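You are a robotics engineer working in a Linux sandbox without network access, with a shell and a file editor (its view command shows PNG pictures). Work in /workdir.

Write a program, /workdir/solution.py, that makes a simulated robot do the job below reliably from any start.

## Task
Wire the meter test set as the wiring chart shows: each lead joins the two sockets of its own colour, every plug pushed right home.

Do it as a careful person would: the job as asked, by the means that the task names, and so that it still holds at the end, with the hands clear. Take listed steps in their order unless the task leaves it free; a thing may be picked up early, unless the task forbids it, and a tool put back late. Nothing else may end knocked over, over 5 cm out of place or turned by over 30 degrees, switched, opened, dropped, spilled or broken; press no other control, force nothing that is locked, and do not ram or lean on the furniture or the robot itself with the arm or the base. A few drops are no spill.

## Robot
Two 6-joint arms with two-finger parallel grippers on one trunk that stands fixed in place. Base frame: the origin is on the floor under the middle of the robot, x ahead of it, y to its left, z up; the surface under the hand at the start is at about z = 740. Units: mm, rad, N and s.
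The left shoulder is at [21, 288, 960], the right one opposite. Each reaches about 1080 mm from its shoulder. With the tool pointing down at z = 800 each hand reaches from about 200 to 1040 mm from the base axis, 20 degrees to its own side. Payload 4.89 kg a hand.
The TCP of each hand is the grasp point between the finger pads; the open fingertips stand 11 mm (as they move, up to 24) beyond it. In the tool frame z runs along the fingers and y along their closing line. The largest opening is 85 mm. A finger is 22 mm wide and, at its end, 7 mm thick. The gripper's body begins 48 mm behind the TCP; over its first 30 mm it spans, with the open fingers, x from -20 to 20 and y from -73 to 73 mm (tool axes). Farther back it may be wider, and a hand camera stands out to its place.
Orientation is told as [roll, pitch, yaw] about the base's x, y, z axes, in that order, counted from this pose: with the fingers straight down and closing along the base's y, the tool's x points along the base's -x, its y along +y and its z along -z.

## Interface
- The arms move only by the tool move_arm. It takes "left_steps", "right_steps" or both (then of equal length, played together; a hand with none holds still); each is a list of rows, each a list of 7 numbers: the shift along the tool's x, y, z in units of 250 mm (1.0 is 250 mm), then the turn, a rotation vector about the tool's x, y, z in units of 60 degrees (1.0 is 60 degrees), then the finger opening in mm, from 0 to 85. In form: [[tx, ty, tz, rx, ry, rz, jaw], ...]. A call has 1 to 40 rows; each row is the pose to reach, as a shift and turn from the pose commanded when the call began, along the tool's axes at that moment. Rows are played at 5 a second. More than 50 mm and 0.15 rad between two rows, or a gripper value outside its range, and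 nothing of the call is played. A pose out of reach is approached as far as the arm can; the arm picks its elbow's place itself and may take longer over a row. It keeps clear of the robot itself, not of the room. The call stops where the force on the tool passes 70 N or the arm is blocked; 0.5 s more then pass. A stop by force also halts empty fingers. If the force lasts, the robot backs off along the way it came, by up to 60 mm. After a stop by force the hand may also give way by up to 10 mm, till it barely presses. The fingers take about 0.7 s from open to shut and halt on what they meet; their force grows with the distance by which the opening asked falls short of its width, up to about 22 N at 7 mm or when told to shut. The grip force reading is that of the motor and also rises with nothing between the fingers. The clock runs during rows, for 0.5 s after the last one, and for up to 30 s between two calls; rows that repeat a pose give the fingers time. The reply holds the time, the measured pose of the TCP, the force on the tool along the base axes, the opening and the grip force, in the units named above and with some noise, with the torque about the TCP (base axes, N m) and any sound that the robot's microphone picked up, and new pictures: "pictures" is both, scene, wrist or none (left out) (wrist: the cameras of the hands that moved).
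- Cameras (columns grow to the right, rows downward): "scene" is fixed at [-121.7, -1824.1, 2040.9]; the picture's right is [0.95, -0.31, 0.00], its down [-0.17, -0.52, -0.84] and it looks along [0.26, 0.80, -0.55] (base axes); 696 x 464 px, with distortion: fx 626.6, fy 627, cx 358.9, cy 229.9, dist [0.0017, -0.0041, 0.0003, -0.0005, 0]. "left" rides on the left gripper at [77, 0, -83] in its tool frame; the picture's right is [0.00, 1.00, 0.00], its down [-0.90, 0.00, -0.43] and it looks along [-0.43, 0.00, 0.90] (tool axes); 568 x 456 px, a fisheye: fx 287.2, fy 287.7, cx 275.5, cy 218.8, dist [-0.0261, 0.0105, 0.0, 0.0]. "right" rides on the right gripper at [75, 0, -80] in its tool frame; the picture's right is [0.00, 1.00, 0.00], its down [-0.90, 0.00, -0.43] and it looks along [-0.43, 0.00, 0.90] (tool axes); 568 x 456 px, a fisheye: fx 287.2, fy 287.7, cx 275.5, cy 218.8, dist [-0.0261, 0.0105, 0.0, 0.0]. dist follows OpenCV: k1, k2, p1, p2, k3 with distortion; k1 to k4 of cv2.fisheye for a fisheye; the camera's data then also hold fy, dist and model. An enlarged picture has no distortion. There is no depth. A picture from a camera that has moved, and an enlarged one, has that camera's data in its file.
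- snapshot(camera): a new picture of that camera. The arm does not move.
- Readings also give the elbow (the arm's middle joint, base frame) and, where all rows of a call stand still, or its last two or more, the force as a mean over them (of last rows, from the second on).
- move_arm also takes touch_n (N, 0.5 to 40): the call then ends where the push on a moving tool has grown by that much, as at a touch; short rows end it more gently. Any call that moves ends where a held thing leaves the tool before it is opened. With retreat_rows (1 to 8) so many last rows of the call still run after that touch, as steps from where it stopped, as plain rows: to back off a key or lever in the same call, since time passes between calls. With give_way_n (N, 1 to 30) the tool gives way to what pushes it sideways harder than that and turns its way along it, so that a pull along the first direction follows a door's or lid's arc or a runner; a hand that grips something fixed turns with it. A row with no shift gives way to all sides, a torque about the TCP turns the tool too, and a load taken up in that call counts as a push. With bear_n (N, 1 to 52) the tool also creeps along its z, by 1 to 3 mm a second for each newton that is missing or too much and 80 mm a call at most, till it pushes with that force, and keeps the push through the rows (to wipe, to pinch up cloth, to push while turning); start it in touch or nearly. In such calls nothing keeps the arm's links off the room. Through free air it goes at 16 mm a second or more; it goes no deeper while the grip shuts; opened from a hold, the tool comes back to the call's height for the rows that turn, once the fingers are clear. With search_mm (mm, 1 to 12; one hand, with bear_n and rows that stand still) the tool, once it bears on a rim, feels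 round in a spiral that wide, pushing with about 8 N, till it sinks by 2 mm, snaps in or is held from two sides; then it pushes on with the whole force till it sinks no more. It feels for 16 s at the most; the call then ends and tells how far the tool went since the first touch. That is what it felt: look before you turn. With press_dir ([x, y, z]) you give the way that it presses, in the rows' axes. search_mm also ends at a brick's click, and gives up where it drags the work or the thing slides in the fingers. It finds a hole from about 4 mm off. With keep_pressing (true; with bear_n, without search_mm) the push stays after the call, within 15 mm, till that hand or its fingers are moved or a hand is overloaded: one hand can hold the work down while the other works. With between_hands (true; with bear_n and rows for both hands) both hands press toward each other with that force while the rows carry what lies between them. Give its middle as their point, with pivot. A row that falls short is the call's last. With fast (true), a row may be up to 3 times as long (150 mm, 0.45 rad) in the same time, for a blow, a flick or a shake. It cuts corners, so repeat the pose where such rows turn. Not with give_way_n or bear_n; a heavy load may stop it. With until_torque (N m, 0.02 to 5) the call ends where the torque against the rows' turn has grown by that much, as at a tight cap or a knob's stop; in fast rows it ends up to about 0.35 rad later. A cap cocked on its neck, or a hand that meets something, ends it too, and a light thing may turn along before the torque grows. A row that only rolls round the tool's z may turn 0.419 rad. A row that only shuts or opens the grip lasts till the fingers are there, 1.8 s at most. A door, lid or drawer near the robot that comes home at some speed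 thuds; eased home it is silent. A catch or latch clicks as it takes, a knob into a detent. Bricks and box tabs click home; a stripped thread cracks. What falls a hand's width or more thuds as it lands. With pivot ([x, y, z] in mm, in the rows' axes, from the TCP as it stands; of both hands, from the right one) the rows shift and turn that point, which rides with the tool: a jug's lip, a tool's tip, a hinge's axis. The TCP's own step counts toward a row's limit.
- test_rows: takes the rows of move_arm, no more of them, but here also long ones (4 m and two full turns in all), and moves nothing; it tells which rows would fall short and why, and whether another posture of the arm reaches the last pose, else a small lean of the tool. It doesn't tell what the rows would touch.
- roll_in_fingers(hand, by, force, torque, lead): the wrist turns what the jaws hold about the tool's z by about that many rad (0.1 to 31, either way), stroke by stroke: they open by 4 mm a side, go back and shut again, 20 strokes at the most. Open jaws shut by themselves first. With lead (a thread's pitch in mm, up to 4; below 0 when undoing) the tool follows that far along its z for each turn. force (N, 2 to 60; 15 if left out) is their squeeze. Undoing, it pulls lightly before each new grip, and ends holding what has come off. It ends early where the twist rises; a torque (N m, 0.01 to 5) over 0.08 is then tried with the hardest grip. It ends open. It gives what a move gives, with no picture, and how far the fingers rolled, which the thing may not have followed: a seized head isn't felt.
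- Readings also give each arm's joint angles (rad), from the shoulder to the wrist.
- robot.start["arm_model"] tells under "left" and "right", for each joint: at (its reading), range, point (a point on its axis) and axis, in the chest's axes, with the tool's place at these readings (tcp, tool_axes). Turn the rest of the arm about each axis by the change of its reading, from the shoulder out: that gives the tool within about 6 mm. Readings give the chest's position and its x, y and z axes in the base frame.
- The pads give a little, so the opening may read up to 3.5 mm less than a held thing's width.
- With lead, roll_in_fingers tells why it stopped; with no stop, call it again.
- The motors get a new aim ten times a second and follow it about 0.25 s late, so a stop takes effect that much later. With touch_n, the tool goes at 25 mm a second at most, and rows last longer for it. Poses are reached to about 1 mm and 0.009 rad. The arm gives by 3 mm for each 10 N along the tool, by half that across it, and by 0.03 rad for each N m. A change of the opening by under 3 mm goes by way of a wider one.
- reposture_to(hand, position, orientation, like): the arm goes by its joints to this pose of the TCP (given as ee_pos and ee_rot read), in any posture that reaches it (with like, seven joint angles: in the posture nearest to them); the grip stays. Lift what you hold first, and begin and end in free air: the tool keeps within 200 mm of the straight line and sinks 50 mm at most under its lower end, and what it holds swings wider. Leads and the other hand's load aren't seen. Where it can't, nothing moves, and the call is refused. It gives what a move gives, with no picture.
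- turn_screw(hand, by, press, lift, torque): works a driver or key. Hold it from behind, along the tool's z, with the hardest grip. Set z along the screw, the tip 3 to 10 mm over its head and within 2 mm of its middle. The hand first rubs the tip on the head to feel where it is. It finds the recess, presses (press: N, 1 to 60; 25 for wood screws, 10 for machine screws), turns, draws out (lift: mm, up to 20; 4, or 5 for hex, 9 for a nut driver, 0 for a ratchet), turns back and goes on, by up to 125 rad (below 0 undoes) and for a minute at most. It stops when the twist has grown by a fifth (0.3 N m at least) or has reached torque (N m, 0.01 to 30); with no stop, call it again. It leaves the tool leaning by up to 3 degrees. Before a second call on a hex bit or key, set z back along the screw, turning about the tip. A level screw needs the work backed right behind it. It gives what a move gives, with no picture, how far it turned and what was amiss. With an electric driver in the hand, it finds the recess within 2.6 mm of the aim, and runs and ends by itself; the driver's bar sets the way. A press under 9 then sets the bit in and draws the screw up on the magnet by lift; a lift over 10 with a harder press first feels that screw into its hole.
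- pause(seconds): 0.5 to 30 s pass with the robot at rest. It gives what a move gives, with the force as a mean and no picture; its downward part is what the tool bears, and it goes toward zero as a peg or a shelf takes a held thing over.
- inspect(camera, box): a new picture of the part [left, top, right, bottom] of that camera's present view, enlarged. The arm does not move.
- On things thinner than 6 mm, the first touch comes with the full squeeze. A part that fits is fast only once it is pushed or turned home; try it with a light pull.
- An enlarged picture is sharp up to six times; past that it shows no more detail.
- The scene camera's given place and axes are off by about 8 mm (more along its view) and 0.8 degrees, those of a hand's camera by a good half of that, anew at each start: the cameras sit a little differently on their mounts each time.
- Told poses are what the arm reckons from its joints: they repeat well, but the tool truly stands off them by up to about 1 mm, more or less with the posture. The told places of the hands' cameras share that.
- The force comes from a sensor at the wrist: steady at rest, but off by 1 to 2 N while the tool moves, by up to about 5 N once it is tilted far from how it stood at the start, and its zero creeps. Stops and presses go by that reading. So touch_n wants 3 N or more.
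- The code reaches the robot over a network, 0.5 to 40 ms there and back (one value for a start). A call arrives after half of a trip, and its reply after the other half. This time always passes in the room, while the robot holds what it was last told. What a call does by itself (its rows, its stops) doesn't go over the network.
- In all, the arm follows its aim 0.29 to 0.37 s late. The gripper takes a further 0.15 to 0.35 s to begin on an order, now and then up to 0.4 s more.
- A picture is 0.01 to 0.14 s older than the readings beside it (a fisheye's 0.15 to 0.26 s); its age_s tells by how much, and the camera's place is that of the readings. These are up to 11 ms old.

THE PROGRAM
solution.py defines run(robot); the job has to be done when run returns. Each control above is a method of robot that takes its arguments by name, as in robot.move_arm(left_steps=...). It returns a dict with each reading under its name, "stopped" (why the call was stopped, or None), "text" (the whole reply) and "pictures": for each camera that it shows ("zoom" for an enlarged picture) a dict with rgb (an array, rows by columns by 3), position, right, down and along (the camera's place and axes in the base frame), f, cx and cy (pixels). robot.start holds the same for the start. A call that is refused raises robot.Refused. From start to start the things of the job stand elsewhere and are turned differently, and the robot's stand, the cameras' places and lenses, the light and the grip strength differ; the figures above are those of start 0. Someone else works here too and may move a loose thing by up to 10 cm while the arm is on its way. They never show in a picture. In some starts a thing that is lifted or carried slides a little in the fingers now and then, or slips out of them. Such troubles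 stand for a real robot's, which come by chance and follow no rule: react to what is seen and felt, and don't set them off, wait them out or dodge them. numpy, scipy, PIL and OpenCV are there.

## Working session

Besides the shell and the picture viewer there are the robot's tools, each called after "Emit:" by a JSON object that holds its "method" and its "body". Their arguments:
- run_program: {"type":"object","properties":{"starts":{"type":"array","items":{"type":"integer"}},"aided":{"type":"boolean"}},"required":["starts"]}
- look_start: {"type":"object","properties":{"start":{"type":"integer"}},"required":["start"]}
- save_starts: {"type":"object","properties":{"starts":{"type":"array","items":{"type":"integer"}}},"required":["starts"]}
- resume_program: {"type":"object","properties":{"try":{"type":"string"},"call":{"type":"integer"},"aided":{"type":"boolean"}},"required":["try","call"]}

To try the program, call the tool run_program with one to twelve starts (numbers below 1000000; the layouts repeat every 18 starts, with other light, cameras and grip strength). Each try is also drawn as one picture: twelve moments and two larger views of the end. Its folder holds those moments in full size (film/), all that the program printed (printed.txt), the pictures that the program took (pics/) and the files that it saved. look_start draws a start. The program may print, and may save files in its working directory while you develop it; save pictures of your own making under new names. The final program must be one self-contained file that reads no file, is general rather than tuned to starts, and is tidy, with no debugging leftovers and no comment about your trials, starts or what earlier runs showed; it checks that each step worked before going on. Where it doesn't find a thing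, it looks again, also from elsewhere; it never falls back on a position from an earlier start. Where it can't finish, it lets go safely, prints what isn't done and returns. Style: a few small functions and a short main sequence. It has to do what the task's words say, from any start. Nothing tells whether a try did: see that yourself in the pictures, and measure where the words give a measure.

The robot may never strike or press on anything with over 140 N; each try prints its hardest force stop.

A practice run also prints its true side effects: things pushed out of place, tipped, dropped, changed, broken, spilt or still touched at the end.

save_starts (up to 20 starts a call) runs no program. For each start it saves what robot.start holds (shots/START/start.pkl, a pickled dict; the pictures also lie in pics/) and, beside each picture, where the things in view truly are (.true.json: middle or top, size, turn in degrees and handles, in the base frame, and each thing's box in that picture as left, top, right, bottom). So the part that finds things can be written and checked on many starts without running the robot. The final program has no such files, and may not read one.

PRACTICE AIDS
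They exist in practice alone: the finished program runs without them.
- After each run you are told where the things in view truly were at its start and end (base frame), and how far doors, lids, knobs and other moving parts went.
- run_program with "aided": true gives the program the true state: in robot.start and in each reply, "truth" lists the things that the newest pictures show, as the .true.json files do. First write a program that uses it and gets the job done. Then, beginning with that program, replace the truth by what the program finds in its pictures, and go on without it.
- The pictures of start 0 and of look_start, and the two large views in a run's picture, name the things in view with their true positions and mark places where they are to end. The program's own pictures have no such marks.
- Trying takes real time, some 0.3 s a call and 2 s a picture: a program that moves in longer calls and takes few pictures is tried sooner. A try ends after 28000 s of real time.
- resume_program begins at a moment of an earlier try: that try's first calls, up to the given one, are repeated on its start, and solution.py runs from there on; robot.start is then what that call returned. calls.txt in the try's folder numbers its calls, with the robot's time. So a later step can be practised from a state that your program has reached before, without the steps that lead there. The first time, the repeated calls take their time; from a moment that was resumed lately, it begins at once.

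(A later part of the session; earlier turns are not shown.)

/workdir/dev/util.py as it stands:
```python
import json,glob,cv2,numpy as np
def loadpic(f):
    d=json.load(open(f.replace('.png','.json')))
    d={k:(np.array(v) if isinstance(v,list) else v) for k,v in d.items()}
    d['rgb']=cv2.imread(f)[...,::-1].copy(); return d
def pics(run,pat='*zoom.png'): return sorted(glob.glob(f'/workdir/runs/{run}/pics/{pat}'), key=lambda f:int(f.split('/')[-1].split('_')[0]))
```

```bash
cd /workdir; python3 dev/sm.py 016 | cut -c1-330 | head -120
```

```text
== 016_start20 misfit ['0.07', '0.10'] n 19 minpanel 0.64 minheld 0.53 mingapscore 0.54 snaps 14
   last gaps -0.6 -0.5 -0.1 -0.1 -0.2 -0.1 0.0 -0.3 -0.0 -0.2 -0.5 -0.4 -0.2 -0.3 -0.6 -0.5
   BLUE 0 t133 c57 S l 56 [(0.86, 335, 39, 110)] | H l (0.95) room [19. 8.] DRAG r [387.7 -94.8] (1.00, ([387.2, -93.8])) [T] down 0.0 open 12 set down [470.1 219.1] at [470.1 219.3] [ 0.2 -0.9 0.1] 
   BLUE 1 t174 c73 S r 56 [(0.85, 363, 182, 150)] | H r (0.98) room [19.5 7.5] [T] down 1.1 open 18 held 0.59 [ 2.5 0.5 -1.5] p7 -> source panel 0.77 [ 0.2 -0.2 -0. ] held 0.59 [ 1.1 1. -0.2] p7 [snap] search [18.2 0.5 -0.6] True roll -0.30 panel 0.87 [-0. 0.1 0. ] gap 0.65 -0.5 
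   BROWN 0 t296 c116 S r -136 [(0.91, 398, -100, 290)] | H l (0.97) room [ 9. 19.5] DRAG l [386.9 -70.8] (1.00, ([387.4, -72.3])) [T] down 1.2 open 12 set down [402.9 26.1] at [402.8 26.7] [ 0.3 -0.1 0.8] 
   BROWN 1 t328 c131 S l -136 [(0.81, 444, -27, 340)] | H l (0.98) room [19.5 19.5] [T] down -0.2 open 21 held 0.71 [-0.7 -0.1 1. ] p4 -> source panel 0.78 [-0.1 -0.3 -0. ] held 0.67 [-0.5 -0. 1.1] p4 [snap] search [18.4 0.1 0.9] True roll 0.00 panel 0.87 [0.1 0.2 0.1] gap 0.60 -0.3 
   BLACK 0 t447 c174 S l -34 [(0.82, 310, -62, 110)] | H l (0.89) room [ 7.5 19.5] DRAG r [ 333.4 -112.8] (0.99, ([ 337.9, -121.3])) [T] down 0.1 open 12 set down [384. 173.] at [384. 172.8] [ 0.8 -0.8 -0.4] 
   BLACK 1 t487 c190 S r -34 [] S r -368 [] S l 311 [(0.75, 325, 193, 180)] | H l (0.88) DRAG l [360.9 190.8] (0.98, ([359.9, 191.8])) [T] down 1.0 open 12 set down [385.8 102.7] at [385.6 102.5] [-0.1 0. 0. ] 
   BLACK 2 t527 c209 S l 311 [(0.71, 356, 115, 150)] S l -103 [] S r -453 [] | H r (0.92) room [19.5 19.5] X DRAG l [353.4 118.8] (0.70, ([352.4, 117.3])) [T] down -0.2 open 12 set down [393.7 194.5] at [393.6 194.9] [-0.2 0.1 0.2] 
   BLACK 3 t570 c229 S l 311 [(0.80, 395, 194, 140)] S l -79 [] S r -429 [] | H l (0.94) room [17.5 19.5] X [T] down 0.8 open 20 held 0.53 [ 1. -0.4 1.5] p7 -> source panel 0.74 [ 0.3 -0.2 -0. ] held 0.54 [-0.3 0.6 1.8] p7 [snap] search [18.1 0.4 0.4] True roll 0.00 panel 0.79 [-0.4 0.1 -0. ] gap 0.55 -0.2 
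== 016_start21 misfit ['0.06', '0.06'] n 14 minpanel 0.58 minheld 0.63 mingapscore 0.50 snaps 14
   last gaps -0.7 -0.3 -0.3 -0.3 -0.1 0.3 -0.3 -0.1 -0.3 -0.0 -0.4 -0.5 -0.4 -0.3 -0.6 -0.4
   GREY 0 t508 c193 S r - .. gap 0.53 1.6 P RESS 15 [snap] g-0.1 
   RED 0 t919 c335 S r -9 .. gap 0.64 -0.7  g-0.3 g-0.3 g-0.3 g-0.1 g0.3 PRESS 15 g-0.3 g-0.1 g-0.3 g-0.0 g-0.4 g-0.5 g-0.4 g-0.3 g-0.6 g-0.4 
== 016_start24 misfit ['0.07', '0.08'] n 15 minpanel 0.55 minheld 0.58 mingapscore 0.58 snaps 14
   last gaps -0.6 -0.3 -0.2 -0.2 -0.5 -0.0 -0.2 -0.3 -0.2 -0.1 -0.3 -0.2 -0.3 -0.3 -0.2 -0.3
   RED 0 t857 c314 S r 161 [(1.00, 493, 316, 100), (0.99, 512, 315, 100)] | H r (0.99) room [12.5 19.5] DRAG l [528. 249.6] (1.00, ([530. , 246.1])) [T] down 0.4 open 12 set down [469.7 4.5] at [469. 5.3] [ 0.5 0.1 -0.2] 
   RED 1 t898 c330 S l 161 [(1.00, 475, 305, 90), (0.83, 451, 78, 90)] | H l (1.00) room [19.5 19.5] [T] down 0.1 open 21 held 0.72 [-0. 0.9 0.3] p1 -> meter TOP [475.4 298.7] spot [466.9 7.6] panel 0.68 [-0.2 0.1 0. ] held 0.69 [ 0.6 -0.4 0.4] p1 [snap] search [18.9 0.3 -0.4] True roll 0.00 panel 0.74 [-0.1 -0. 0. ] gap 0.70 -0
== 016_start26 misfit ['0.03', '0.07'] n 15 minpanel 0.62 minheld 0.6 mingapscore 0.49 snaps 14
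   last gaps -0.3 -0.6 -0.2 -0.2 -0.3 -0.0 -0.2 0.3 0.1 0.0 -0.2 0.0 -0.2 -0.3 -0.6 -0.1
   GREEN 0 t761 c280 S l 190 [(0.88, 324, 143, 110)] | H r (0.98) room [19.5 8. ] DRAG l [342.4 97.1] (1.00, ([339.4, 102.6])) [T] down -1.0 open 12 set down [397.3 -22.5] at [396.4 -22.1] [-0.5 0.4 -0.1] 
   GREEN 1 t799 c296 S l 190 [(0.99, 371, 16, 119)] | H r (0.98) room [19.5 19.5] X [T] down 0.0 open 21 held 0.74 [ 0.3 0.9 -1.9] p-1 -> load panel 0.69 [0.2 0.3 0. ] held 0.72 [-0. -0.8 -2. ] p-0 [snap] search [18.4 -0. -0.8] True roll 0.00 panel 0.81 [-0.1 0. -0. ] gap 0.76 -0.4 
== 016_start29 misfit ['0.08', '0.11'] n 27 minpanel 0.58 minheld 0.59 mingapscore 0.26 snaps 18
   last gaps 1.1 0.9 0.4 0.9 0.1 0.9 -0.0 0.2 0.1 -0.1 -0.2 -0.0 -0.1 -0.4 -0.8 -0.5
   BROWN 0 t174 c78 S l 53 [(0.86, 433, -28, 90), (0.65, 475, -30, 90)] | H l (0.95) room [15.5 19.5] [T] down 5.6 open 18 
   BROWN 1 t186 c86 S l 53 [(0.87, 434, -28, 90), (0.63, 475, -29, 90)] | H l (0.94) room [14.5 19.5] [T] down 0.3 open 18 held 0.61 [-1.4 -0.3 -2.4] p-3 -> meter TOP [430.1 -32. ] spot [361.2 50.3] [T] set down [434.7 -32.5] at [435.5 -32.4] [ 7.6 5.6 -5.5] panel 0.87 [-0.2 -0.2 0. ] gap 0.29 None gNone gNone 
   BROWN 2 t223 c107 S l 50 [(0.72, 475, -31, 90), (0.61, 431, -29, 90)] S l -102 [(0.82, 476, -29, 90), (0.60, 432, -30, 90)] S l 227 [] S r -452 [] | H r (0.98) room [19.5 19.5] DRAG r [ 469.1 -103.9] (1.00, ([ 469.1, -112.4])) [T] down 0.2 open 12 set down [336.7 51.9] at [337.2 51.9] [-1. -0.8 -0.7] 
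   BROWN 3 t262 c129 S r -102 [(0.94, 446, -39, 29), (0.69, 408, 55, 20)] | H r (0.97) room [19.5 19.5] [T] down -1.0 open 21 held 0.72 [-0.2 0.6 -1.1] p3 -> meter TOP [432.8 -41.2] spot [330.1 53.1] panel 0.76 [-0.4 -0. 0.1] held 0.70 [-0.4 0.3 -0.8] p3 [snap] search [19.1 1.3 0.2] True roll 0.00 panel 0.84 [ 0.3 0.3 -0.1] gap 
   GREY 0 t577 c245 S r - .. gap 0.58 2.3 P RESS 15 g2.1 PRESS 18 g2.2 PRESS 22 g2.4 
   GREY 1 t661 c287 REPLUG panel 0.65 [-0.1 -0.1 0.1] gap 0.57 2.3 held 0.68 [-0.3 0.3 -0.2] p1 jaw 11.5 [-0.3 -0.5 -0.3] -> source panel 0.61 [0.4 0. 0. ] held 0.69 [-0.4 -0.2 -0.3] p1 jaw 11.5 [-0.9 -0.4 0.3] search [17.4 0.8 1.2] False roll 0.00 g2.4 PRESS 15 g2.5 PRESS 18 g2.6 PRESS 22 [snap] g1.5 
   GREY 2 t730 c326 REPLUG panel 0.66 [ 0. -0. -0.1] gap 0.56 2.2 [pop] held 0.66 [-1. 0.1 -0.5] p2 jaw 11.5 [-0.6 0. -0.4] -> source panel 0.58 [ 0. -0.2 0. ] held 0.66 [-0.9 -0.2 -0. ] p2 jaw 11.5 [-0.8 -0.7 0.6] search [16.1 0.8 -0. ] False roll 0.00 g2.5 PRESS 15 g2.3 PRESS 18 g2.3 PRESS 22 g1.7 
   GREY 3 t798 c365 REPLUG panel 0.66 [-0. -0.2 0. ] gap 0.53 1.9 held 0.65 [-1.8 -0. -0. ] p1 jaw 11.5 [-0.6 -0.1 -0.2] -> source panel 0.59 [-0.1 0.1 0.1] held 0.65 [-1.4 0. -0.4] p1 jaw 11.5 [-0.9 -0.4 0.4] search [16. 0. -0.1] False roll 0.00 g2.0 PRESS 15 g2.5 PRESS 18 g2.3 PRESS 22 g2.2 
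   GREY 4 t864 c404 REPLUG panel 0.67 [-0.2 0. -0. ] gap 0.52 2.2 held 0.66 [-0.8 0.3 -0.4] p1 jaw 11.5 [-0.6 -0.6 -0.2] -> source panel 0.62 [0.2 0.2 0. ] held 0.67 [-0.3 -0. -0.5] p1 jaw 11.5 [-1. -0.4 0.9] search [16.2 0.5 -0.7] False roll 0.00 g2.3 PRESS 15 g2.3 PRESS 18 g2.1 PRESS 22 g1.7 
   GREY 5 t930 c443 REPLUG panel 0.66 [-0.1 -0.1 -0. ] gap 0.52 1.5 held 0.70 [-2.7 -0.2 0.3] p2 jaw 11.5 [-0.5 -0.1 -0.2] -> source panel 0.60 [-0.2 -0.3 0.1] held 0.64 [-2.4 -0. -0.1] p2 jaw 11.5 [-0.7 -0.7 0.7] search [16.1 0.9 -0.4] False roll 0.00 g2.5 PRESS 15 g2.3 PRESS 18 g2.2 PRESS 22 [snap] g1.0 
   GREY 6 t997 c482 REPLUG panel 0.67 [-0.2 0. 0. ] gap 0.51 2.1 [pop] held 0.66 [-1.7 -0. -0. ] p2 jaw 11.5 [-0.5 -1. -0.3] -> source panel 0.60 [-0.2 0.1 0.1] held 0.66 [-1.2 -0. -0.3] p2 jaw 11.5 [-1.3 -1.1 0.2] search [16.5 0.5 -0.5] False roll 0.00 g2.3 PRESS 15 g2.4 PRESS 18 g1.6 PRESS 22 [snap] g1.1 
   GREY 7 t1063 c521 REPLUG panel 0.68 [-0.3 0. 0. ] gap 0.56 1.2 [pop] held 0.67 [-2.2 0. 0. ] p2 jaw 11.5 [-0.5 -0.2 0.1] -> source panel 0.61 [-0.1 -0.2 -0.1] held 0.65 [-1.7 -0.1 -0.3] p2 jaw 11.5 [-1. -0.7 0.7] search [16.7 0.5 -0.5] False roll 0.00 g2.5 PRESS 15 g2.6 PRESS 18 g2.3 PRESS 22 g1.7 
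   GREY 8 t1128 c560 REPLUG panel 0.67 [-0.2 0.1 0. ] gap 0.54 2.2 held 0.69 [-1. 0.2 0.1] p2 jaw 11.5 [-0.9 -1.3 -0.4] -> source panel 0.60 [ 0.6 0.1 -0.1] held 0.65 [-0.3 -0.2 -0.2] p1 jaw 11.5 [-1.2 -1. 0.3] search [16.3 0.7 -0.2] False roll 0.00 g2.5 PRESS 15 g2.4 PRESS 18 g2.3 PRESS 22 g1.7 
   GREY 9 t1196 c599 REPLUG panel 0.67 [-0. 0.1 0. ] gap 0.52 2.2 held 0.67 [-1.2 0.1 0. ] p2 jaw 11.5 [-0.7 -0.4 0.3] -> source panel 0.60 [-0.4 0.1 0.1] held 0.68 [-0.8 -0.2 -0.3] p1 jaw 11.5 [-1. -0.6 0.4] search [18.4 -0.1 1.3] False roll 0.00 g2.6 PRESS 15 g2.6 PRESS 18 g2.1 PRESS 22 g2.0 
   GREY 10 t1265 c638 REPLUG panel 0.68 [-0. 0.2 0. ] gap 0.54 1.6 held 0.67 [-1.8 0.1 0.3] p2 jaw 11.5 [-1.1 -0.7 0.1] -> source panel 0.61 [ 0.4 -0.4 0. ] held 0.64 [-1.1 -0.1 -0.8] p1 jaw 11.5 [-1. -0.7 0.5] search [15.6 1.6 -1.3] False roll 0.00 g2.4 PRESS 15 g1.8 PRESS 18 [snap] g0.9 
   RED 0 t1666 c789 S l 53 [(0.92, 341, 40, 119), (0.45, 427, -152, 210)] | H r (0.98) room [19.5 19.5] [T] down -1.0 open 21 held 0.75 [ 1.2 -1.2 -1.2] p0 -> load panel 0.64 [ 0. -0.2 -0. ] held 0.72 [ 1.9 0.9 -1.7] p0 [snap] search [20.6 0.2 -1.8] True roll 0.00 panel 0.72 [ 0.1 0.2 -0.1] gap 0.66 -0.7 g0.1 g-0.1 g1.9 PRESS 15
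== 016_start32 misfit ['0.12', '0.04'] n 14 minpanel 0.63 minheld 0.59 mingapscore 0.50 snaps 14
   last gaps -0.4 -0.2 -0.0 -0.2 -0.2 0.2 -0.0 -0.1 -0.1 -0.0 -0.3 -0.3 -0.2 -0.1 -0.3 -0.1
== 016_start33 misfit ['0.06', '0.09'] n 15 minpanel 0.57 minheld 0.57 mingapscore 0.46 snaps 14
   last gaps -0.6 -0.6 -0.1 -0.8 -0.8 -0.1 -0.1 -0.5 -0.2 -0.0 -0.7 -0.2 -0.4 -0.5 -0.7 -0.6
   GREY 0 t501 c191 S r - .. gap 0.48 0.4 P RESS 15 g-0.7 
   YELLOW 0 t640 c241 S r -157 [(0.88, 341, -139, 210)] DRAG r [ 389.4 -117.6] (1.00, ([ 378.4, -122.1])) [T] down 0.2 open 12 set down [ 374. -315.9] at [ 373.5 -315.9] [0.7 0.8 0.9] 
   YELLOW 1 t666 c254 S r -157 [(0.93, 340, -332, 210)] | H r (0.99) room [19.5 19.5] [T] down -0.7 open 21 held 0.69 [ 1. 1.3 -2. ] p0 -> load panel 0.74 [0.4 0.6 0.1] held 0.67 [ 0.2 -1.6 -1.9] p0 [snap] search [18.8 -0.3 0. ] True roll 0.00 panel 0.80 [-0.4 -0.1 -0.3] gap 0.67 -0.5 
== 016_start36 misfit ['0.09', '0.05'] n 14 minpanel 0.66 minheld 0.64 mingapscore 0.55 snaps 14
   last gaps -0.5 -0.5 -0.0 -0.1 -0.6 0.0 0.0 -0.2 0.2 -0.3 -0.4 -0.2 -0.4 -0.4 -0.5 -0.4
== 016_start37 misfit ['0.08', '0.08'] n 14 minpanel 0.53 minheld 0.59 mingapscore 0.49 snaps 14
   last gaps -0.4 -0.1 0.0 -0.4 0.1 0.4 -0.6 0.3 0.0 0.1 -0.2 -0.1 -0.2 -1.0 -1.1 -1.3
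   RED 0 t920 c343 S l 16 .. gap 0.61 -0.4  g-0.1 g0.0 g-0.4 g0.1 g0.4 PRESS 15 g-0.6 g0.3 g0.0 g0.1 g-0.2 g-0.1 g-0.2 g-1.0 g-1.1 g-1.3 
== 016_start40 misfit ['0.07', '0.07'] n 17 minpanel 0.59 minheld 0.6 mingapscore 0.52 snaps 14
   last gaps -0.4 -0.7 -0.1 -0.3 -0.4 0.0 0.1 -0.0 -0.1 0.0 -0.2 -0.2 -0.1 -0.2 -0.4 -0.4
   BLUE 0 t128 c57 S l 163 [(0.90, 533, 152, 29)] | H l (0.96) room [18.5 12. ] DRAG l [485.1 116.7] (0.74, ([483.6, 113.2])) [T] down 0.6 open 12 set down [555.5 359.6] at [554.6 359.9] [-0.6 -0.2 0.9] 
   BLUE 1 t158 c72 S l 163 [] S l 418 [(0.93, 597, 412, 50)] | H l (0.99) room [19.5 19.5] [T] down 0.4 open 21 held 0.72 [ 1. 0.9 -0.6] p1 -> source panel 0.69 [ 0.4 -0.1 0.4] held 0.72 [ 0.3 -1.1 0.7] p-2 [snap] search [17.7 -0.3 0.2] True roll 0.00 panel 0.87 [-0.1 0.1 -0.4] gap 0.68 -0.5 
   BROWN 0 t276 c119 S l 89 [(0.93, 563, 73, 59)] | H l (0.97) room [19.5 9.5] DRAG l [542.1 -1.3] (1.00, ([542.1, 15.7])) [T] down 0.5 open 12 set down [557. 296.5] at [556.1 296.5] [0.5 0.2 0.7] 
   BROWN 1 t309 c134 S l 89 [(0.92, 586, 267, 300)] | H l (0.99) room [19.5 19.5] [T] down 0.4 open 21 held 0.73 [-0.2 -0.6 2.7] p-7 -> source panel 0.59 [-1.1 -0.6 0.5] held 0.67 [-1.4 0.8 2. ] p-7 [snap] search [18.3 0.3 -0.6] True roll 0.00 panel 0.88 [ 0.9 0.3 -0.5] gap 0.68 -0.3 
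   GREY 0 t559 c225 S r -97 [(0.88, 485, -74, 260)] | H l (0.91) room [ 7.5 19.5] DRAG l [495.4 -8.3] (1.00, ([494.9, -12.8])) [T] down 0.7 open 12 set down [555. 109.6] at [555.1 109.5] [0.2 0.4 1.3] 
   GREY 1 t594 c240 S l -97 [(0.79, 533, 35, 280)] | H l (0.93) room [19.5 19.5] [T] down 0.6 open 21 held 0.64 [-0.6 -0.5 1.3] p0 -> source panel 0.59 [ 0.2 -0.4 -0. ] held 0.62 [-1.5 0.5 1.6] p-1 [snap] search [18. -0. 0.1] True roll 0.00 panel 0.73 [-0.1 -0. 0.1] gap 0.60 -0.3 
== 016_start58 misfit ['0.07', '0.04'] n 18 minpanel 0.56 minheld 0.58 mingapscore 0.46 snaps 14
   last gaps -0.7 -0.6 -0.5 -0.3 -0.4 -0.2 -0.4 -0.5 -0.1 0.1 -0.6 -0.5 -0.3 -0.6 -0.7 -0.2
   BLUE 0 t127 c57 S l 163 [(0.86, 534, 152, 40)] | H l (0.98) room [17. 12.] DRAG l [527.1 32.9] (1.00, ([526.6, 34.4])) [T] down 0.4 open 12 set down [584.2 347. ] at [584.9 346.7] [ 0.8 -1.7 -0.2] 
   BLUE 1 t165 c72 S l 163 [(0.90, 601, 287, 29)] | H l (1.00) room [19.5 19.5] [T] down 0.4 open 21 held 0.76 [-0.2 0. 0.6] p1 -> source panel 0.78 [-0.2 -0.1 -0. ] held 0.69 [0.2 0.1 0.2] p0 [snap] search [19.1 0.8 -1. ] True roll 0.00 panel 0.84 [ 0.2 0.1 -0.1] gap 0.63 -0.6 
   BROWN 0 t277 c115 S l 88 [(0.94, 562, 73, 10)] | H l (0.98) room [19.5 19.5] X DRAG l [514. 70.9] (0.93, ([513.5, 71.4])) [T] down 0.6 open 12 set down [556.3 242.8] at [556.7 242.8] [-0.2 0.3 0.7] 
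   BROWN 1 t304 c130 S l 88 [(0.95, 606, 214, 310)] | H l (0.98) room [19.5 10. ] [T] down 2.7 open 18 held 0.77 [ 1.6 0.2 -3.1] p1 -> source panel 0.78 [-0.4 0. -0.1] held 0.68 [ 1.2 -0.1 -3.4] p0 [snap] search [19.1 0.9 0.8] True roll 0.00 panel 0.87 [0.6 0.1 0.3] gap 0.63 -0.6 
   BLACK 0 t347 c151 S l 88 [(0.80, 571, 168, 70), (0.65, 592, 178, 80)] | H l (0.77) room [7.5 7.5] DRAG l [585. 117.9] (0.95, ([584. , 104.9])) [T] down 0.3 open 12 set down [558.3 21.7] at [557.9 21.5] [1.4 0.7 0.5] 
   BLACK 1 t371 c165 S l 88 [(0.73, 569, 166, 70), (0.71, 569, 99, 100)] S l 419 [] S r -260 [] | H r (0.85) room [15. 19.5] [T] down 0.4 open 18 held 0.59 [ 7. 0. -2.1] p-0 -> meter TOP [527.4 45.7] spot [559. -28.1] panel 0.66 [ 0.2 -0.1 -0. ] held 0.58 [ 5.6 -0.7 -1.6] p0 search [17.1 0.5 0. ] False roll 0.00 [snap] panel 0.8
   GREY 0 t590 c239 S r -96 [(0.75, 470, -71, 260)] | H l (0.89) room [ 7.5 19.5] DRAG l [485.6 6.9] (0.89, ([487.6, 7.4])) [T] down -0.4 open 12 set down [549.3 111. ] at [549. 111.1] [0.8 1.1 0.3] 
   GREY 1 t625 c254 S l -96 [(0.84, 513, 35, 270)] | H l (0.91) room [19.5 13.5] [T] down 2.4 open 18 held 0.68 [ 4.3 0.1 -3.2] p0 -> source panel 0.66 [-0.1 -0.4 -0.1] held 0.64 [ 2.6 -0.1 -3. ] p0 [snap] search [18.3 0.2 -0. ] True roll 0.00 panel 0.73 [0. 0.3 0. ] gap 0.58 -0.6 
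== 016_start70 misfit ['0.04', '0.07'] n 16 minpanel 0.6 minheld 0.53 mingapscore 0.37 snaps 14
   last gaps -0.6 -0.6 -0.0 0.0 -0.5 -0.2 -0.2 0.2 0.1 -0.3 -0.3 -0.2 -0.1 -0.3 -0.7 -0.4
   BLACK 0 t295 c121 S l 19 [(0.72, 426, 15, 59), (0.72, 390, 33, 59), (0.47, 310, -138, 270)] | H l (0.87) room [19.5 19.5] X DRAG l [403. -33.6] (1.00, ([411.5, -13.1])) [T] down -0.3 open 12 set down [401.7 -99.5] at [402. -99.8] [-0.7 1.1 -0.4] 
   BLACK 1 t319 c135 S l 19 [(0.87, 416, -70, 70), (0.71, 391, 34, 59)] | H l (0.91) room [19.5 19.5] [T] down 0.3 open 21 held 0.66 [ 0.6 0.1 -0.8] p0 -> meter TOP [414.6 -74.4] spot [377. -3.6] panel 0.73 [0.3 0.1 0. ] held 0.63 [-0.5 -0. -0.4] p-1 [snap] search [18.8 -0.1 -0.3] True roll 0.00 panel 0.78 [-0.1 0. -0. ] gap 0.5
   BLACK 0 t390 c157 S l -3 [(0.59, 433, -37, 220)] S l 264 [] S r -415 [] | H l (0.81) room [19.5 7.5] DRAG l [497.3 -29.6] (1.00, ([492.8, -27.6])) [T] down 0.7 open 12 set down [404. 204.5] [T] at [489.3 -23. ] [ 2.2 -0.3 -2.3] 
   BLACK 1 t424 c177 S l -3 [(0.57, 433, -36, 220), (0.46, 530, 5, 350)] S l 310 [] S r -369 [] | H l (0.79) room [19.5 7.5] [T] down 0.4 open 18 held 0.58 [ 1.1 -1.2 -3.2] p1 -> source panel 0.69 [ 0. 0.1 -0.2] held 0.53 [ 0.1 1.2 -3.2] p2 [snap] search [17.5 -0.1 0.3] True roll 0.00 panel 0.69 [-0.3 0.1 0.1] gap 0.37 None g-0.
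```

```bash
cd /workdir && cat runs/016_start29/log.txt | cut -c1-420
```

```text
meter 0.97 source 0.97 load 0.93 left [4, 4, 4, 7, 7, 7, 3] [-3.7 -6.9  1.7] 0.08 [605.  -65.1 782.   -0.1] [547.6 149.2 782.7   0.1] [ 582.1 -278.3  781.4   -0. ]
right [3, 3, 3, 7, 7, 7, 4] [-0.6 -2.6  3.4] 0.11 [606.1 -66.7 780.7  -0.1] [549.7 146.9 780.5   0.1] [ 581.1 -280.1  781.6   -0. ]

BLUE 0 t49 c32 S r -66 [] S l 263 [('0.98', 503, 320, 90), ('0.98', 463, 319, 90)] | H l ('0.99', array([-1. , -1.5]), 2) room [19.5 19.5]  [T] down 0.4 open 21 held 0.64 [ 1.6  0.9 -0.8] p1 jaw 11.5 [ 0.9  0.3 -1.2]
  -> meter TOP [430.1 311.5] spot [369.1  53.3] panel 0.80 [-0.4  0.2 -0.2] held 0.65 [-0.4  0.8 -0.9] p1 jaw 11.5 [ 1.5 -0.3 -0.5]
search [16.4 -0.1  0.5] False roll 0.30 [snap] panel 0.88 [ 0.6 -0.1  0.2] gap 0.62 -0.4

BLUE 0 t135 c57 S l 53 [('1.00', 372, 67, 100)] | H l ('1.00', array([0. , 0.5]), 0) room [19.5 19.5]  [T] down 0.3 open 21 held 0.66 [ 0.7 -0.8 -0.8] p-0 jaw 11.5 [ 0.8 -0.1 -0.7]
  -> source panel 0.77 [-0.4 -0.3 -0.1] held 0.70 [-1.4  0.8 -0.3] p0 jaw 11.5 [-0.1  0.3 -0.7]
[snap] search [18.5  0.3 -1.1] True roll 0.00 panel 0.87 [ 0.2 -0.1 -0.2] gap 0.71 -0.7

BROWN 0 t174 c78 S l 53 [('0.86', 433, -28, 90), ('0.65', 475, -30, 90)] | H l ('0.95', array([ 0. , -0.5]), 0) room [15.5 19.5]  [T] down 5.6 open 18 
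BROWN 1 t186 c86 S l 53 [('0.87', 434, -28, 90), ('0.63', 475, -29, 90)] | H l ('0.94', array([-1. , -0.5]), 0) room [14.5 19.5]  [T] down 0.3 open 18 held 0.61 [-1.4 -0.3 -2.4] p-3 jaw 11.5 [ 0.6  0.  -0.7]
  -> meter TOP [430.1 -32. ] spot [361.2  50.3] [T] set down [434.7 -32.5] at [435.5 -32.4] [ 7.6  5.6 -5.5] panel 0.87 [-0.2 -0.2  0. ] gap 0.29 None
panel 0.88 [-0.2 -0.  -0.1] gap 0.27 None
panel 0.88 [0.3 0.1 0.1] gap 0.26 None

BROWN 2 t223 c107 S l 50 [('0.72', 475, -31, 90), ('0.61', 431, -29, 90)] S l -102 [('0.82', 476, -29, 90), ('0.60', 432, -30, 90)] S l 227 [] S r -452 [] | H r ('0.98', array([ 1., -2.]), -4) room [19.5 19.5]  DRAG r [ 469.1 -103.9] ('1.00', array([ 469.1, -112.4])) [T] down 0.2 open 12 set down [336.7  51.9] at [337.2  51.9] [-1.  -0.8 -0.7] 
BROWN 3 t262 c129 S r -102 [('0.94', 446, -39, 29), ('0.69', 408, 55, 20)] | H r ('0.97', array([1. , 2.5]), 2) room [19.5 19.5]  [T] down -1.0 open 21 held 0.72 [-0.2  0.6 -1.1] p3 jaw 11.5 [-1.1  0.1 -1. ]
  -> meter TOP [432.8 -41.2] spot [330.1  53.1] panel 0.76 [-0.4 -0.   0.1] held 0.70 [-0.4  0.3 -0.8] p3 jaw 11.5 [-1.2  0.1  0. ]
[snap] search [19.1  1.3  0.2] True roll 0.00 panel 0.84 [ 0.3  0.3 -0.1] gap 0.72 -0.6

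BROWN 0 t333 c151 S r 53 [('0.77', 367, 30, 70)] | H l ('0.98', array([0.5, 2.5]), -4) room [19.5 19.5]  [T] down 0.2 open 21 held 0.71 [-0.3 -0.2 -1. ] p1 jaw 11.5 [ 0.4  0.4 -0.9]
  -> source panel 0.78 [-0.2  0.3  0.1] held 0.67 [-1.2  0.4 -1.1] p1 jaw 11.5 [ 0.2  0.5 -0.4]
[snap] search [19.7  0.2 -0.8] True roll 0.00 panel 0.86 [ 0.  -0.2  0.1] gap 0.66 -0.5

BLACK 0 t379 c173 S l 53 [('0.90', 367, -30, 90), ('0.57', 409, -28, 90)] | H l ('0.92', array([-1.,  1.]), 0) room [19.5 19.5]  [T] down 0.4 open 21 held 0.67 [-0.2 -0.9 -0.6] p1 jaw 11.5 [ 0.7  0.1 -0.2]
  -> meter TOP [368.7 -36.9] spot [319.1  51.1] panel 0.77 [-0.2  0.2 -0. ] held 0.67 [-2.   0.8 -0.3] p1 jaw 11.5 [-0.3  0.8 -0.1]
[snap] search [18.9 -0.8  0.5] True roll 0.00 panel 0.83 [-0.  -0.3  0. ] gap 0.53 -0.3

BLACK 0 t449 c195 S l 51 [('0.75', 332, 34, 230)] | H l ('0.85', array([ 2., -2.]), 0) room [19.5 19.5]  [T] down 0.3 open 21 held 0.68 [ 0.2 -1.7  0.1] p1 jaw 12.2 [-0.5 -0.2 -0.9]
  -> source panel 0.70 [-0.4  0.2 -0. ] held 0.59 [ 0.4  1.9 -0.3] p1 jaw 12.2 [-0.7  0.5 -0.7]
[snap] search [19.3 -0.4 -0.7] True roll 0.00 panel 0.78 [ 0.6  0.1 -0. ] gap 0.46 -0.6

GREY 0 t492 c216 S l 51 [] S l -65 [] S l 264 [] S r -415 [('0.81', 456, -471, 0), ('0.80', 459, -431, 0)] | H r ('0.92', array([-0.5,  0.5]), -2) room [19.5 19.5]  [T] down 0.2 open 21 held 0.72 [-1.6 -0.1 -1.4] p1 jaw 11.5 [-0.8  0.3 -0.4]
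  -> meter TOP [ 432.8 -431.1] spot [ 372.9 -205.2] panel 0.76 [-0.1 -0.2  0.1] held 0.69 [-1.6  0.1 -1.3] p1 jaw 11.5 [-0.6 -0.4  0.2]
[snap] search [18.7  0.6  0. ] True roll 0.00 panel 0.82 [ 0.   0.1 -0.1] gap 0.60 -0.5

GREY 0 t577 c245 S r -205 [('0.90', 378, -185, 270)] | H r ('0.94', array([1. , 1.5]), 0) room [19.5 19.5]  [T] down -0.9 open 21 held 0.73 [-0.8 -0.5 -1.1] p1 jaw 12.2 [-0.2 -0.7 -0.6]
  -> source panel 0.65 [-0.3  1.   0.5] held 0.66 [ 0.4  0.3 -1.5] p0 jaw 12.2 [-1.1 -0.2  0.6]
search [16.7  0.4 -0.4] False roll 0.00 panel 0.65 [ 0.4 -0.4  0. ] gap 0.58 2.3
PRESS 15 panel 0.66 [-0.4  0.1 -0. ] gap 0.54 2.1
PRESS 18 panel 0.66 [ 0.1  0.1 -0.1] gap 0.53 2.2
PRESS 22 panel 0.66 [ 0.  -0.   0.1] gap 0.56 2.4

GREY 1 t661 c287 REPLUG panel 0.65 [-0.1 -0.1  0.1] gap 0.57 2.3
held 0.68 [-0.3  0.3 -0.2] p1 jaw 11.5 [-0.3 -0.5 -0.3]
  -> source panel 0.61 [0.4 0.  0. ] held 0.69 [-0.4 -0.2 -0.3] p1 jaw 11.5 [-0.9 -0.4  0.3]
search [17.4  0.8  1.2] False roll 0.00 panel 0.66 [ 0.1  0.  -0. ] gap 0.52 2.4
PRESS 15 panel 0.67 [-0.3 -0.2  0. ] gap 0.52 2.5
PRESS 18 panel 0.65 [ 0.2  0.2 -0.1] gap 0.59 2.6
PRESS 22 [snap] panel 0.66 [ 0.2 -0.   0.1] gap 0.52 1.5

GREY 2 t730 c326 REPLUG panel 0.66 [ 0.  -0.  -0.1] gap 0.56 2.2
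[pop] held 0.66 [-1.   0.1 -0.5] p2 jaw 11.5 [-0.6  0.  -0.4]
  -> source panel 0.58 [ 0.  -0.2  0. ] held 0.66 [-0.9 -0.2 -0. ] p2 jaw 11.5 [-0.8 -0.7  0.6]
search [16.1  0.8 -0. ] False roll 0.00 panel 0.67 [-0.2  0.3 -0.1] gap 0.49 2.5
PRESS 15 panel 0.65 [ 0.2 -0.2 -0. ] gap 0.52 2.3
PRESS 18 panel 0.67 [-0.2 -0.2  0. ] gap 0.54 2.3
PRESS 22 panel 0.67 [ 0.   0.4 -0. ] gap 0.58 1.7

GREY 3 t798 c365 REPLUG panel 0.66 [-0.  -0.2  0. ] gap 0.53 1.9
held 0.65 [-1.8 -0.  -0. ] p1 jaw 11.5 [-0.6 -0.1 -0.2]
  -> source panel 0.59 [-0.1  0.1  0.1] held 0.65 [-1.4  0.  -0.4] p1 jaw 11.5 [-0.9 -0.4  0.4]
search [16.   0.  -0.1] False roll 0.00 panel 0.66 [ 0.1  0.1 -0.1] gap 0.56 2.0
PRESS 15 panel 0.66 [ 0.1 -0.1 -0. ] gap 0.52 2.5
PRESS 18 panel 0.67 [-0.1  0.1 -0. ] gap 0.55 2.3
PRESS 22 panel 0.67 [ 0.  -0.1  0. ] gap 0.52 2.2

GREY 4 t864 c404 REPLUG panel 0.67 [-0.2  0.  -0. ] gap 0.52 2.2
held 0.66 [-0.8  0.3 -0.4] p1 jaw 11.5 [-0.6 -0.6 -0.2]
  -> source panel 0.62 [0.2 0.2 0. ] held 0.67 [-0.3 -0.  -0.5] p1 jaw 11.5 [-1.  -0.4  0.9]
search [16.2  0.5 -0.7] False roll 0.00 panel 0.65 [-0.1  0.   0.1] gap 0.57 2.3
PRESS 15 panel 0.67 [ 0.1 -0.3  0.1] gap 0.52 2.3
PRESS 18 panel 0.66 [-0.1  0.3 -0.1] gap 0.56 2.1
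PRESS 22 panel 0.64 [ 0.2 -0.2 -0. ] gap 0.55 1.7

GREY 5 t930 c443 REPLUG panel 0.66 [-0.1 -0.1 -0. ] gap 0.52 1.5
held 0.70 [-2.7 -0.2  0.3] p2 jaw 11.5 [-0.5 -0.1 -0.2]
  -> source panel 0.60 [-0.2 -0.3  0.1] held 0.64 [-2.4 -0.  -0.1] p2 jaw 11.5 [-0.7 -0.7  0.7]
search [16.1  0.9 -0.4] False roll 0.00 panel 0.66 [-0.   0.4 -0.1] gap 0.53 2.5
PRESS 15 panel 0.66 [ 0.1 -0.2  0.1] gap 0.56 2.3
PRESS 18 panel 0.67 [ 0.   0.1 -0.1] gap 0.48 2.2
PRESS 22 [snap] panel 0.67 [ 0.3 -0.1 -0.1] gap 0.54 1.0

GREY 6 t997 c482 REPLUG panel 0.67 [-0.2  0.   0. ] gap 0.51 2.1
[pop] held 0.66 [-1.7 -0.  -0. ] p2 jaw 11.5 [-0.5 -1.  -0.3]
  -> source panel 0.60 [-0.2  0.1  0.1] held 0.66 [-1.2 -0.  -0.3] p2 jaw 11.5 [-1.3 -1.1  0.2]
search [16.5  0.5 -0.5] False roll 0.00 panel 0.67 [ 0.2  0.1 -0.1] gap 0.57 2.3
PRESS 15 panel 0.68 [-0.   0.  -0.1] gap 0.54 2.4
PRESS 18 panel 0.66 [0.1 0.1 0.1] gap 0.52 1.6
PRESS 22 [snap] panel 0.68 [ 0.1 -0.1 -0. ] gap 0.52 1.1

GREY 7 t1063 c521 REPLUG panel 0.68 [-0.3  0.   0. ] gap 0.56 1.2
[pop] held 0.67 [-2.2  0.   0. ] p2 jaw 11.5 [-0.5 -0.2  0.1]
  -> source panel 0.61 [-0.1 -0.2 -0.1] held 0.65 [-1.7 -0.1 -0.3] p2 jaw 11.5 [-1.  -0.7  0.7]
search [16.7  0.5 -0.5] False roll 0.00 panel 0.67 [0.2 0.1 0.1] gap 0.55 2.5
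PRESS 15 panel 0.67 [-0.1 -0.1  0. ] gap 0.52 2.6
PRESS 18 panel 0.67 [ 0.   0.1 -0.1] gap 0.48 2.3
PRESS 22 panel 0.67 [ 0.  -0.1  0. ] gap 0.56 1.7

GREY 8 t1128 c560 REPLUG panel 0.67 [-0.2  0.1  0. ] gap 0.54 2.2
held 0.69 [-1.   0.2  0.1] p2 jaw 11.5 [-0.9 -1.3 -0.4]
  -> source panel 0.60 [ 0.6  0.1 -0.1] held 0.65 [-0.3 -0.2 -0.2] p1 jaw 11.5 [-1.2 -1.   0.3]
search [16.3  0.7 -0.2] False roll 0.00 panel 0.66 [-0.3 -0.1  0. ] gap 0.57 2.5
PRESS 15 panel 0.67 [-0.2  0.1  0.1] gap 0.52 2.4
PRESS 18 panel 0.67 [0.1 0.  0.1] gap 0.54 2.3
PRESS 22 panel 0.67 [ 0.2 -0.3 -0.1] gap 0.55 1.7

GREY 9 t1196 c599 REPLUG panel 0.67 [-0.   0.1  0. ] gap 0.52 2.2
held 0.67 [-1.2  0.1  0. ] p2 jaw 11.5 [-0.7 -0.4  0.3]
  -> source panel 0.60 [-0.4  0.1  0.1] held 0.68 [-0.8 -0.2 -0.3] p1 jaw 11.5 [-1.  -0.6  0.4]
search [18.4 -0.1  1.3] False roll 0.00 panel 0.67 [ 0.6 -0.8  0.2] gap 0.53 2.6
PRESS 15 panel 0.67 [0.1 0.  0.1] gap 0.50 2.6
PRESS 18 panel 0.67 [-0.1  0.  -0.1] gap 0.56 2.1
PRESS 22 panel 0.68 [-0.2 -0.2  0.1] gap 0.55 2.0

GREY 10 t1265 c638 REPLUG panel 0.68 [-0.   0.2  0. ] gap 0.54 1.6
held 0.67 [-1.8  0.1  0.3] p2 jaw 11.5 [-1.1 -0.7  0.1]
  -> source panel 0.61 [ 0.4 -0.4  0. ] held 0.64 [-1.1 -0.1 -0.8] p1 jaw 11.5 [-1.  -0.7  0.5]
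search [15.6  1.6 -1.3] False roll 0.00 panel 0.68 [-0.1  0.4 -0.1] gap 0.55 2.4
PRESS 15 panel 0.66 [-0.   0.1  0. ] gap 0.54 1.8
PRESS 18 [snap] panel 0.68 [ 0.  -0.3  0.1] gap 0.53 0.9

YELLOW 0 t1321 c670 S r -205 [('0.90', 296, -29, 90), ('0.86', 337, -23, 80)] | H r ('1.00', array([0. , 0.5]), 4) room [19.5 19.5]  [T] down 0.0 open 21 held 0.75 [ 0.5 -0.4 -1.4] p-0 jaw 12.2 [-0.7 -0.9 -0.2]
  -> meter TOP [338.2 -29.5] spot [ 372.  -134.2] panel 0.76 [ 0.2 -0.1  0.2] held 0.71 [ 0.   0.8 -1.4] p-0 jaw 12.2 [-1.  -0.2  0.8]
[snap] search [19.2  0.8  0.3] True roll 0.00 panel 0.84 [-0.3  0.1 -0.1] gap 0.70 -0.5

YELLOW 0 t1394 c692 S r -134 [('0.99', 326, -97, 90)] | H r ('1.00', array([1.5, 0.5]), 0) room [19.5 19.5]  [T] down 0.2 open 21 held 0.77 [ 1.4 -1.2 -1.4] p0 jaw 11.5 [-1.  -0.8 -0.5]
  -> load panel 0.72 [-0.  -0.   0.4] held 0.73 [ 1.5  1.1 -2.2] p0 jaw 11.5 [-0.5 -0.5  0.3]
[snap] search [20.2  1.  -1.2] True roll 0.00 panel 0.81 [-0.1  0.3 -0.3] gap 0.71 -0.6

GREEN 0 t1442 c713 S r -134 [] S r -416 [] S l 263 [('1.00', 328, 310, 80), ('1.00', 289, 318, 80)] | H l ('1.00', array([-1.5,  1. ]), 0) room [19.5 19.5]  [T] down 0.2 open 21 held 0.66 [ 1.2 -0.5 -0.8] p-1 jaw 11.5 [ 0.4  0.9 -0.3]
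  -> meter TOP [328.  304.3] spot [318.8  53.4] panel 0.73 [ 0.1  0.2 -0.3] held 0.68 [-0.9  0.4 -0.4] p-0 jaw 11.5 [-0.7  1.2  0.1]
[snap] search [18.6 -0.1 -0.4] True roll -0.15 panel 0.81 [-0.3 -0.2  0.1] gap 0.61 -0.6

GREEN 0 t1528 c740 S l 53 [('1.00', 332, 24, 110)] | H r ('0.99', array([2.5, 0.5]), 0) room [19.5 19.5]  [T] down 0.1 open 21 held 0.76 [ 0.6 -1.2 -1.6] p1 jaw 11.5 [-0.4 -0.9 -1.1]
  -> load panel 0.73 [ 0.   0.3 -0.1] held 0.72 [ 1.   1.2 -2. ] p1 jaw 11.5 [-0.7 -0.5  0.2]
[snap] search [19.6  0.4 -0.6] True roll 0.00 panel 0.79 [-0.1  0.2  0.1] gap 0.76 -0.6

RED 0 t1579 c762 S r 53 [] S r -66 [] S l 263 [('0.91', 388, 308, 90), ('0.91', 427, 302, 90)] | H l ('0.98', array([-0.5,  2.5]), -4) room [19.5 19.5]  [T] down 0.2 open 21 held 0.71 [ 0.4 -0.5 -0.6] p-0 jaw 11.5 [ 0.7  0.7 -0.2]
  -> meter TOP [428.9 297.6] spot [318.8  53.4] panel 0.68 [0.1 0.2 0.1] held 0.65 [-1.1  0.7 -0.6] p-0 jaw 11.5 [-0.3  1.6  0.2]
[snap] search [18.9  0.1  0.1] True roll 0.00 panel 0.74 [-0.1 -0.1 -0.1] gap 0.61 -0.4

RED 0 t1666 c789 S l 53 [('0.92', 341, 40, 119), ('0.45', 427, -152, 210)] | H r ('0.98', array([0.5, 0. ]), -4) room [19.5 19.5]  [T] down -1.0 open 21 held 0.75 [ 1.2 -1.2 -1.2] p0 jaw 11.5 [-0.5 -1.1 -0.7]
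  -> load panel 0.64 [ 0.  -0.2 -0. ] held 0.72 [ 1.9  0.9 -1.7] p0 jaw 11.5 [-0.2 -0.3  0.5]
[snap] search [20.6  0.2 -1.8] True roll 0.00 panel 0.72 [ 0.1  0.2 -0.1] gap 0.66 -0.7
panel 0.67 [-0.2 -0.1  0. ] gap 0.66 0.1
panel 0.64 [-0.1  0.3 -0.1] gap 0.60 -0.1
panel 0.64 [ 0.8 -0.4 -0. ] gap 0.57 1.9
PRESS 15 panel 0.66 [-0.5  0.6 -0.1] gap 0.52 1.1
PRESS 18 panel 0.68 [ 0.1 -0.3  0.1] gap 0.54 0.9
panel 0.64 [-0.5  0.1  0. ] gap 0.66 0.4
PRESS 15 [T] panel 0.68 [ 0.3  0.  -0.1] gap 0.69 0.9
PRESS 18 [pop] [!stopped in row 1 (right hand): the force on the tool passed its limit at 70 N (the readings are from after the] [snap] panel 0.72 [-0.   0.7 -0. ] gap 0.53 0.1
panel 0.73 [0.2 0.3 0.1] gap 0.67 0.9
PRESS 15 panel 0.74 [-0.2  0.2 -0.2] gap 0.62 -0.0
panel 0.74 [ 0.3 -0.3  0.1] gap 0.64 0.2
panel 0.74 [-0.2  0.  -0. ] gap 0.55 0.1
panel 0.73 [ 0.1 -0.1 -0.1] gap 0.63 -0.1
panel 0.73 [-0.  -0.3  0.1] gap 0.63 -0.2
panel 0.75 [ 0.6 -0.2  0.1] gap 0.67 -0.0
panel 0.74 [-0.5  0.5 -0. ] gap 0.71 -0.1
panel 0.73 [ 0.2 -0.1  0.1] gap 0.73 -0.4
panel 0.74 [-0.1 -0.2 -0. ] gap 0.73 -0.8
panel 0.71 [-0.1 -0.6 -0.1] gap 0.68 -0.5
```

```bash
cd /workdir && ls runs/016_start29/pics | grep png | sed -n '75,110p' | tr '\n' ' '; echo; sed -n '255,295p' runs/016_start29/calls.txt | cut -c1-200; cat dev/show.py
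```

```text
270_zoom.png 274_zoom.png 276_zoom.png 282_zoom.png 284_zoom.png 286_zoom.png 294_zoom.png 296_zoom.png 298_zoom.png 305_zoom.png 312_zoom.png 319_zoom.png 327_zoom.png 329_zoom.png 335_zoom.png 337_zoom.png 339_zoom.png 346_zoom.png 353_zoom.png 360_zoom.png 367_zoom.png 369_zoom.png 376_zoom.png 378_zoom.png 380_zoom.png 386_zoom.png 394_zoom.png 401_zoom.png 408_zoom.png 410_zoom.png 416_zoom.png 419_zoom.png 421_zoom.png 427_zoom.png 434_zoom.png 441_zoom.png 
255 593.3 s move_arm
256 593.3 s inspect
257 609.0 s move_arm
258 609.0 s inspect
259 613.4 s move_arm
260 613.4 s inspect
261 615.1 s move_arm
262 627.1 s move_arm
263 628.7 s move_arm
264 630.9 s move_arm
265 632.7 s move_arm
266 632.7 s inspect
267 634.2 s move_arm
268 636.0 s move_arm
269 637.4 s move_arm
270 639.0 s move_arm
271 640.6 s move_arm
272 642.4 s move_arm
273 642.4 s inspect
274 643.8 s move_arm
275 645.6 s move_arm
276 646.8 s move_arm
277 648.4 s move_arm
278 650.0 s move_arm
279 651.9 s move_arm
280 651.9 s inspect
281 653.2 s move_arm
282 655.0 s move_arm
283 656.5 s move_arm
284 658.1 s move_arm
285 659.7 s move_arm
286 661.5 s move_arm
287 661.5 s inspect
288 663.3 s move_arm
289 663.3 s inspect
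290 664.6 s move_arm
291 666.4 s move_arm
292 667.6 s move_arm
293 670.2 s move_arm
294 672.8 s move_arm
295 672.9 s inspect
import sys; sys.path.insert(0,'/workdir/dev')
from util import *; from mont import mont
run=sys.argv[1]; cols=int(sys.argv[2]); w=int(sys.argv[3])
fs=[f for f in pics(run,'*.png') if not f.split('/')[-1].startswith('000')]
if len(sys.argv)>4: fs=[f for k in sys.argv[4:] for f in fs if int(f.split('/')[-1].split('_')[0])==int(k)]
ims=[]
for f in fs:
    i=cv2.imread(f); cv2.putText(i,f.split('/')[-1][:-4],(5,22),0,0.7,(255,255,255),2); ims.append(i)
cv2.imwrite('/workdir/v/m.png',mont(ims,cols,w))
```

View /workdir/runs/016_start29/film.png

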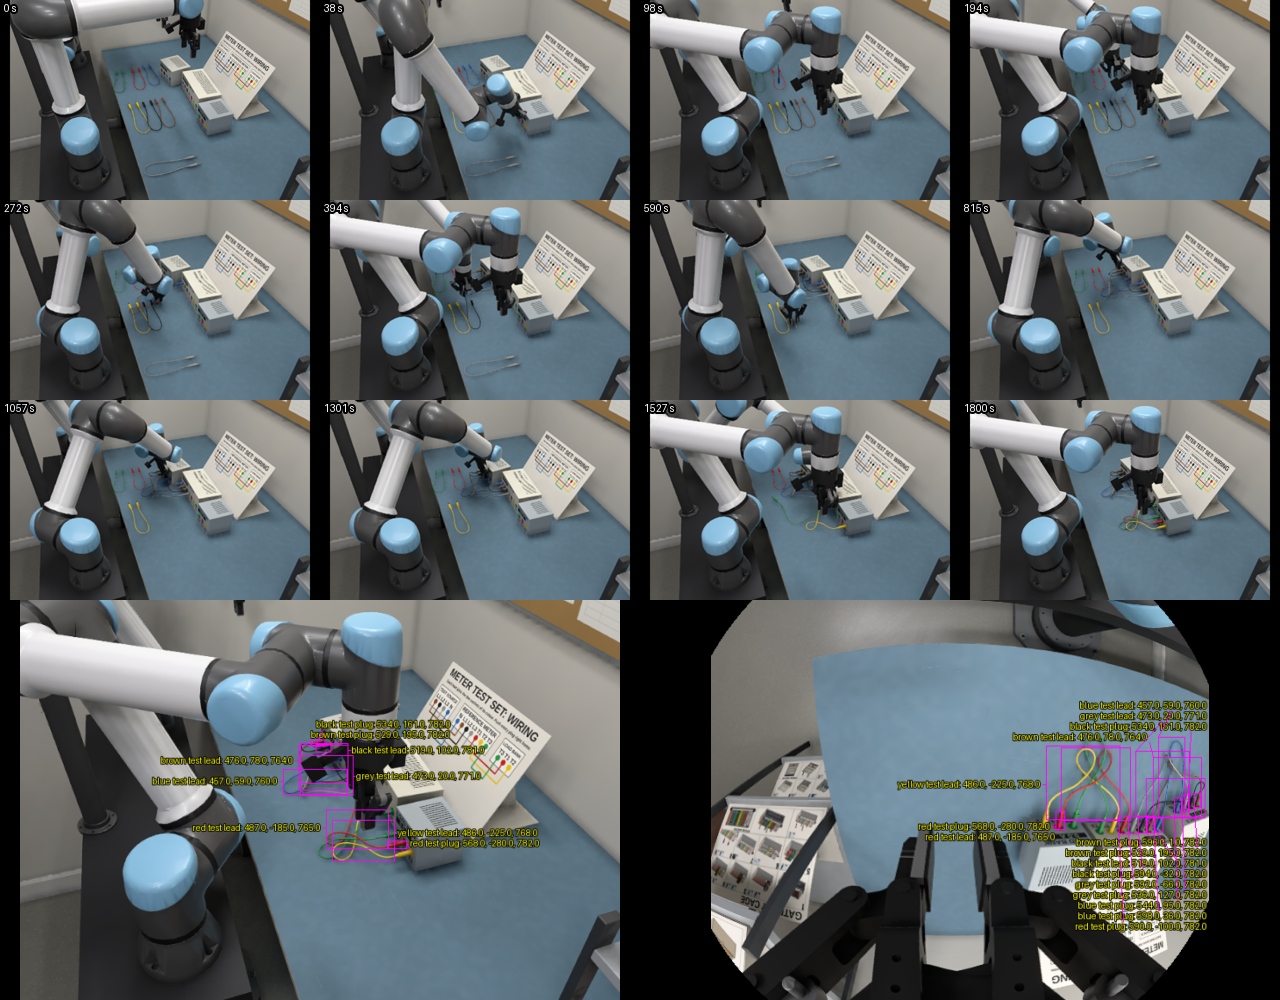

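```bash
cd /workdir && ls runs/016_start29/pics | grep png | sed -n '66,80p' | tr '\n' ' '; ls runs/016_start29/pics | grep png | tail -24 | tr '\n' ' '; python3 dev/show.py 016_start29 2 700 270 274 276 282 284 286 294 296
```

```text
240_zoom.png 242_zoom.png 244_zoom.png 251_zoom.png 253_zoom.png 255_zoom.png 257_zoom.png 260_zoom.png 262_zoom.png 270_zoom.png 274_zoom.png 276_zoom.png 282_zoom.png 284_zoom.png 286_zoom.png 851_zoom.png 858_zoom.png 860_zoom.png 862_zoom.png 869_zoom.png 871_zoom.png 873_zoom.png 875_zoom.png 882_zoom.png 889_zoom.png 891_zoom.png 897_zoom.png 904_zoom.png 906_zoom.png 913_zoom.png 915_zoom.png 917_zoom.png 919_zoom.png 921_zoom.png 923_zoom.png 925_zoom.png 927_zoom.png 929_zoom.png 931_zoom.png 
```

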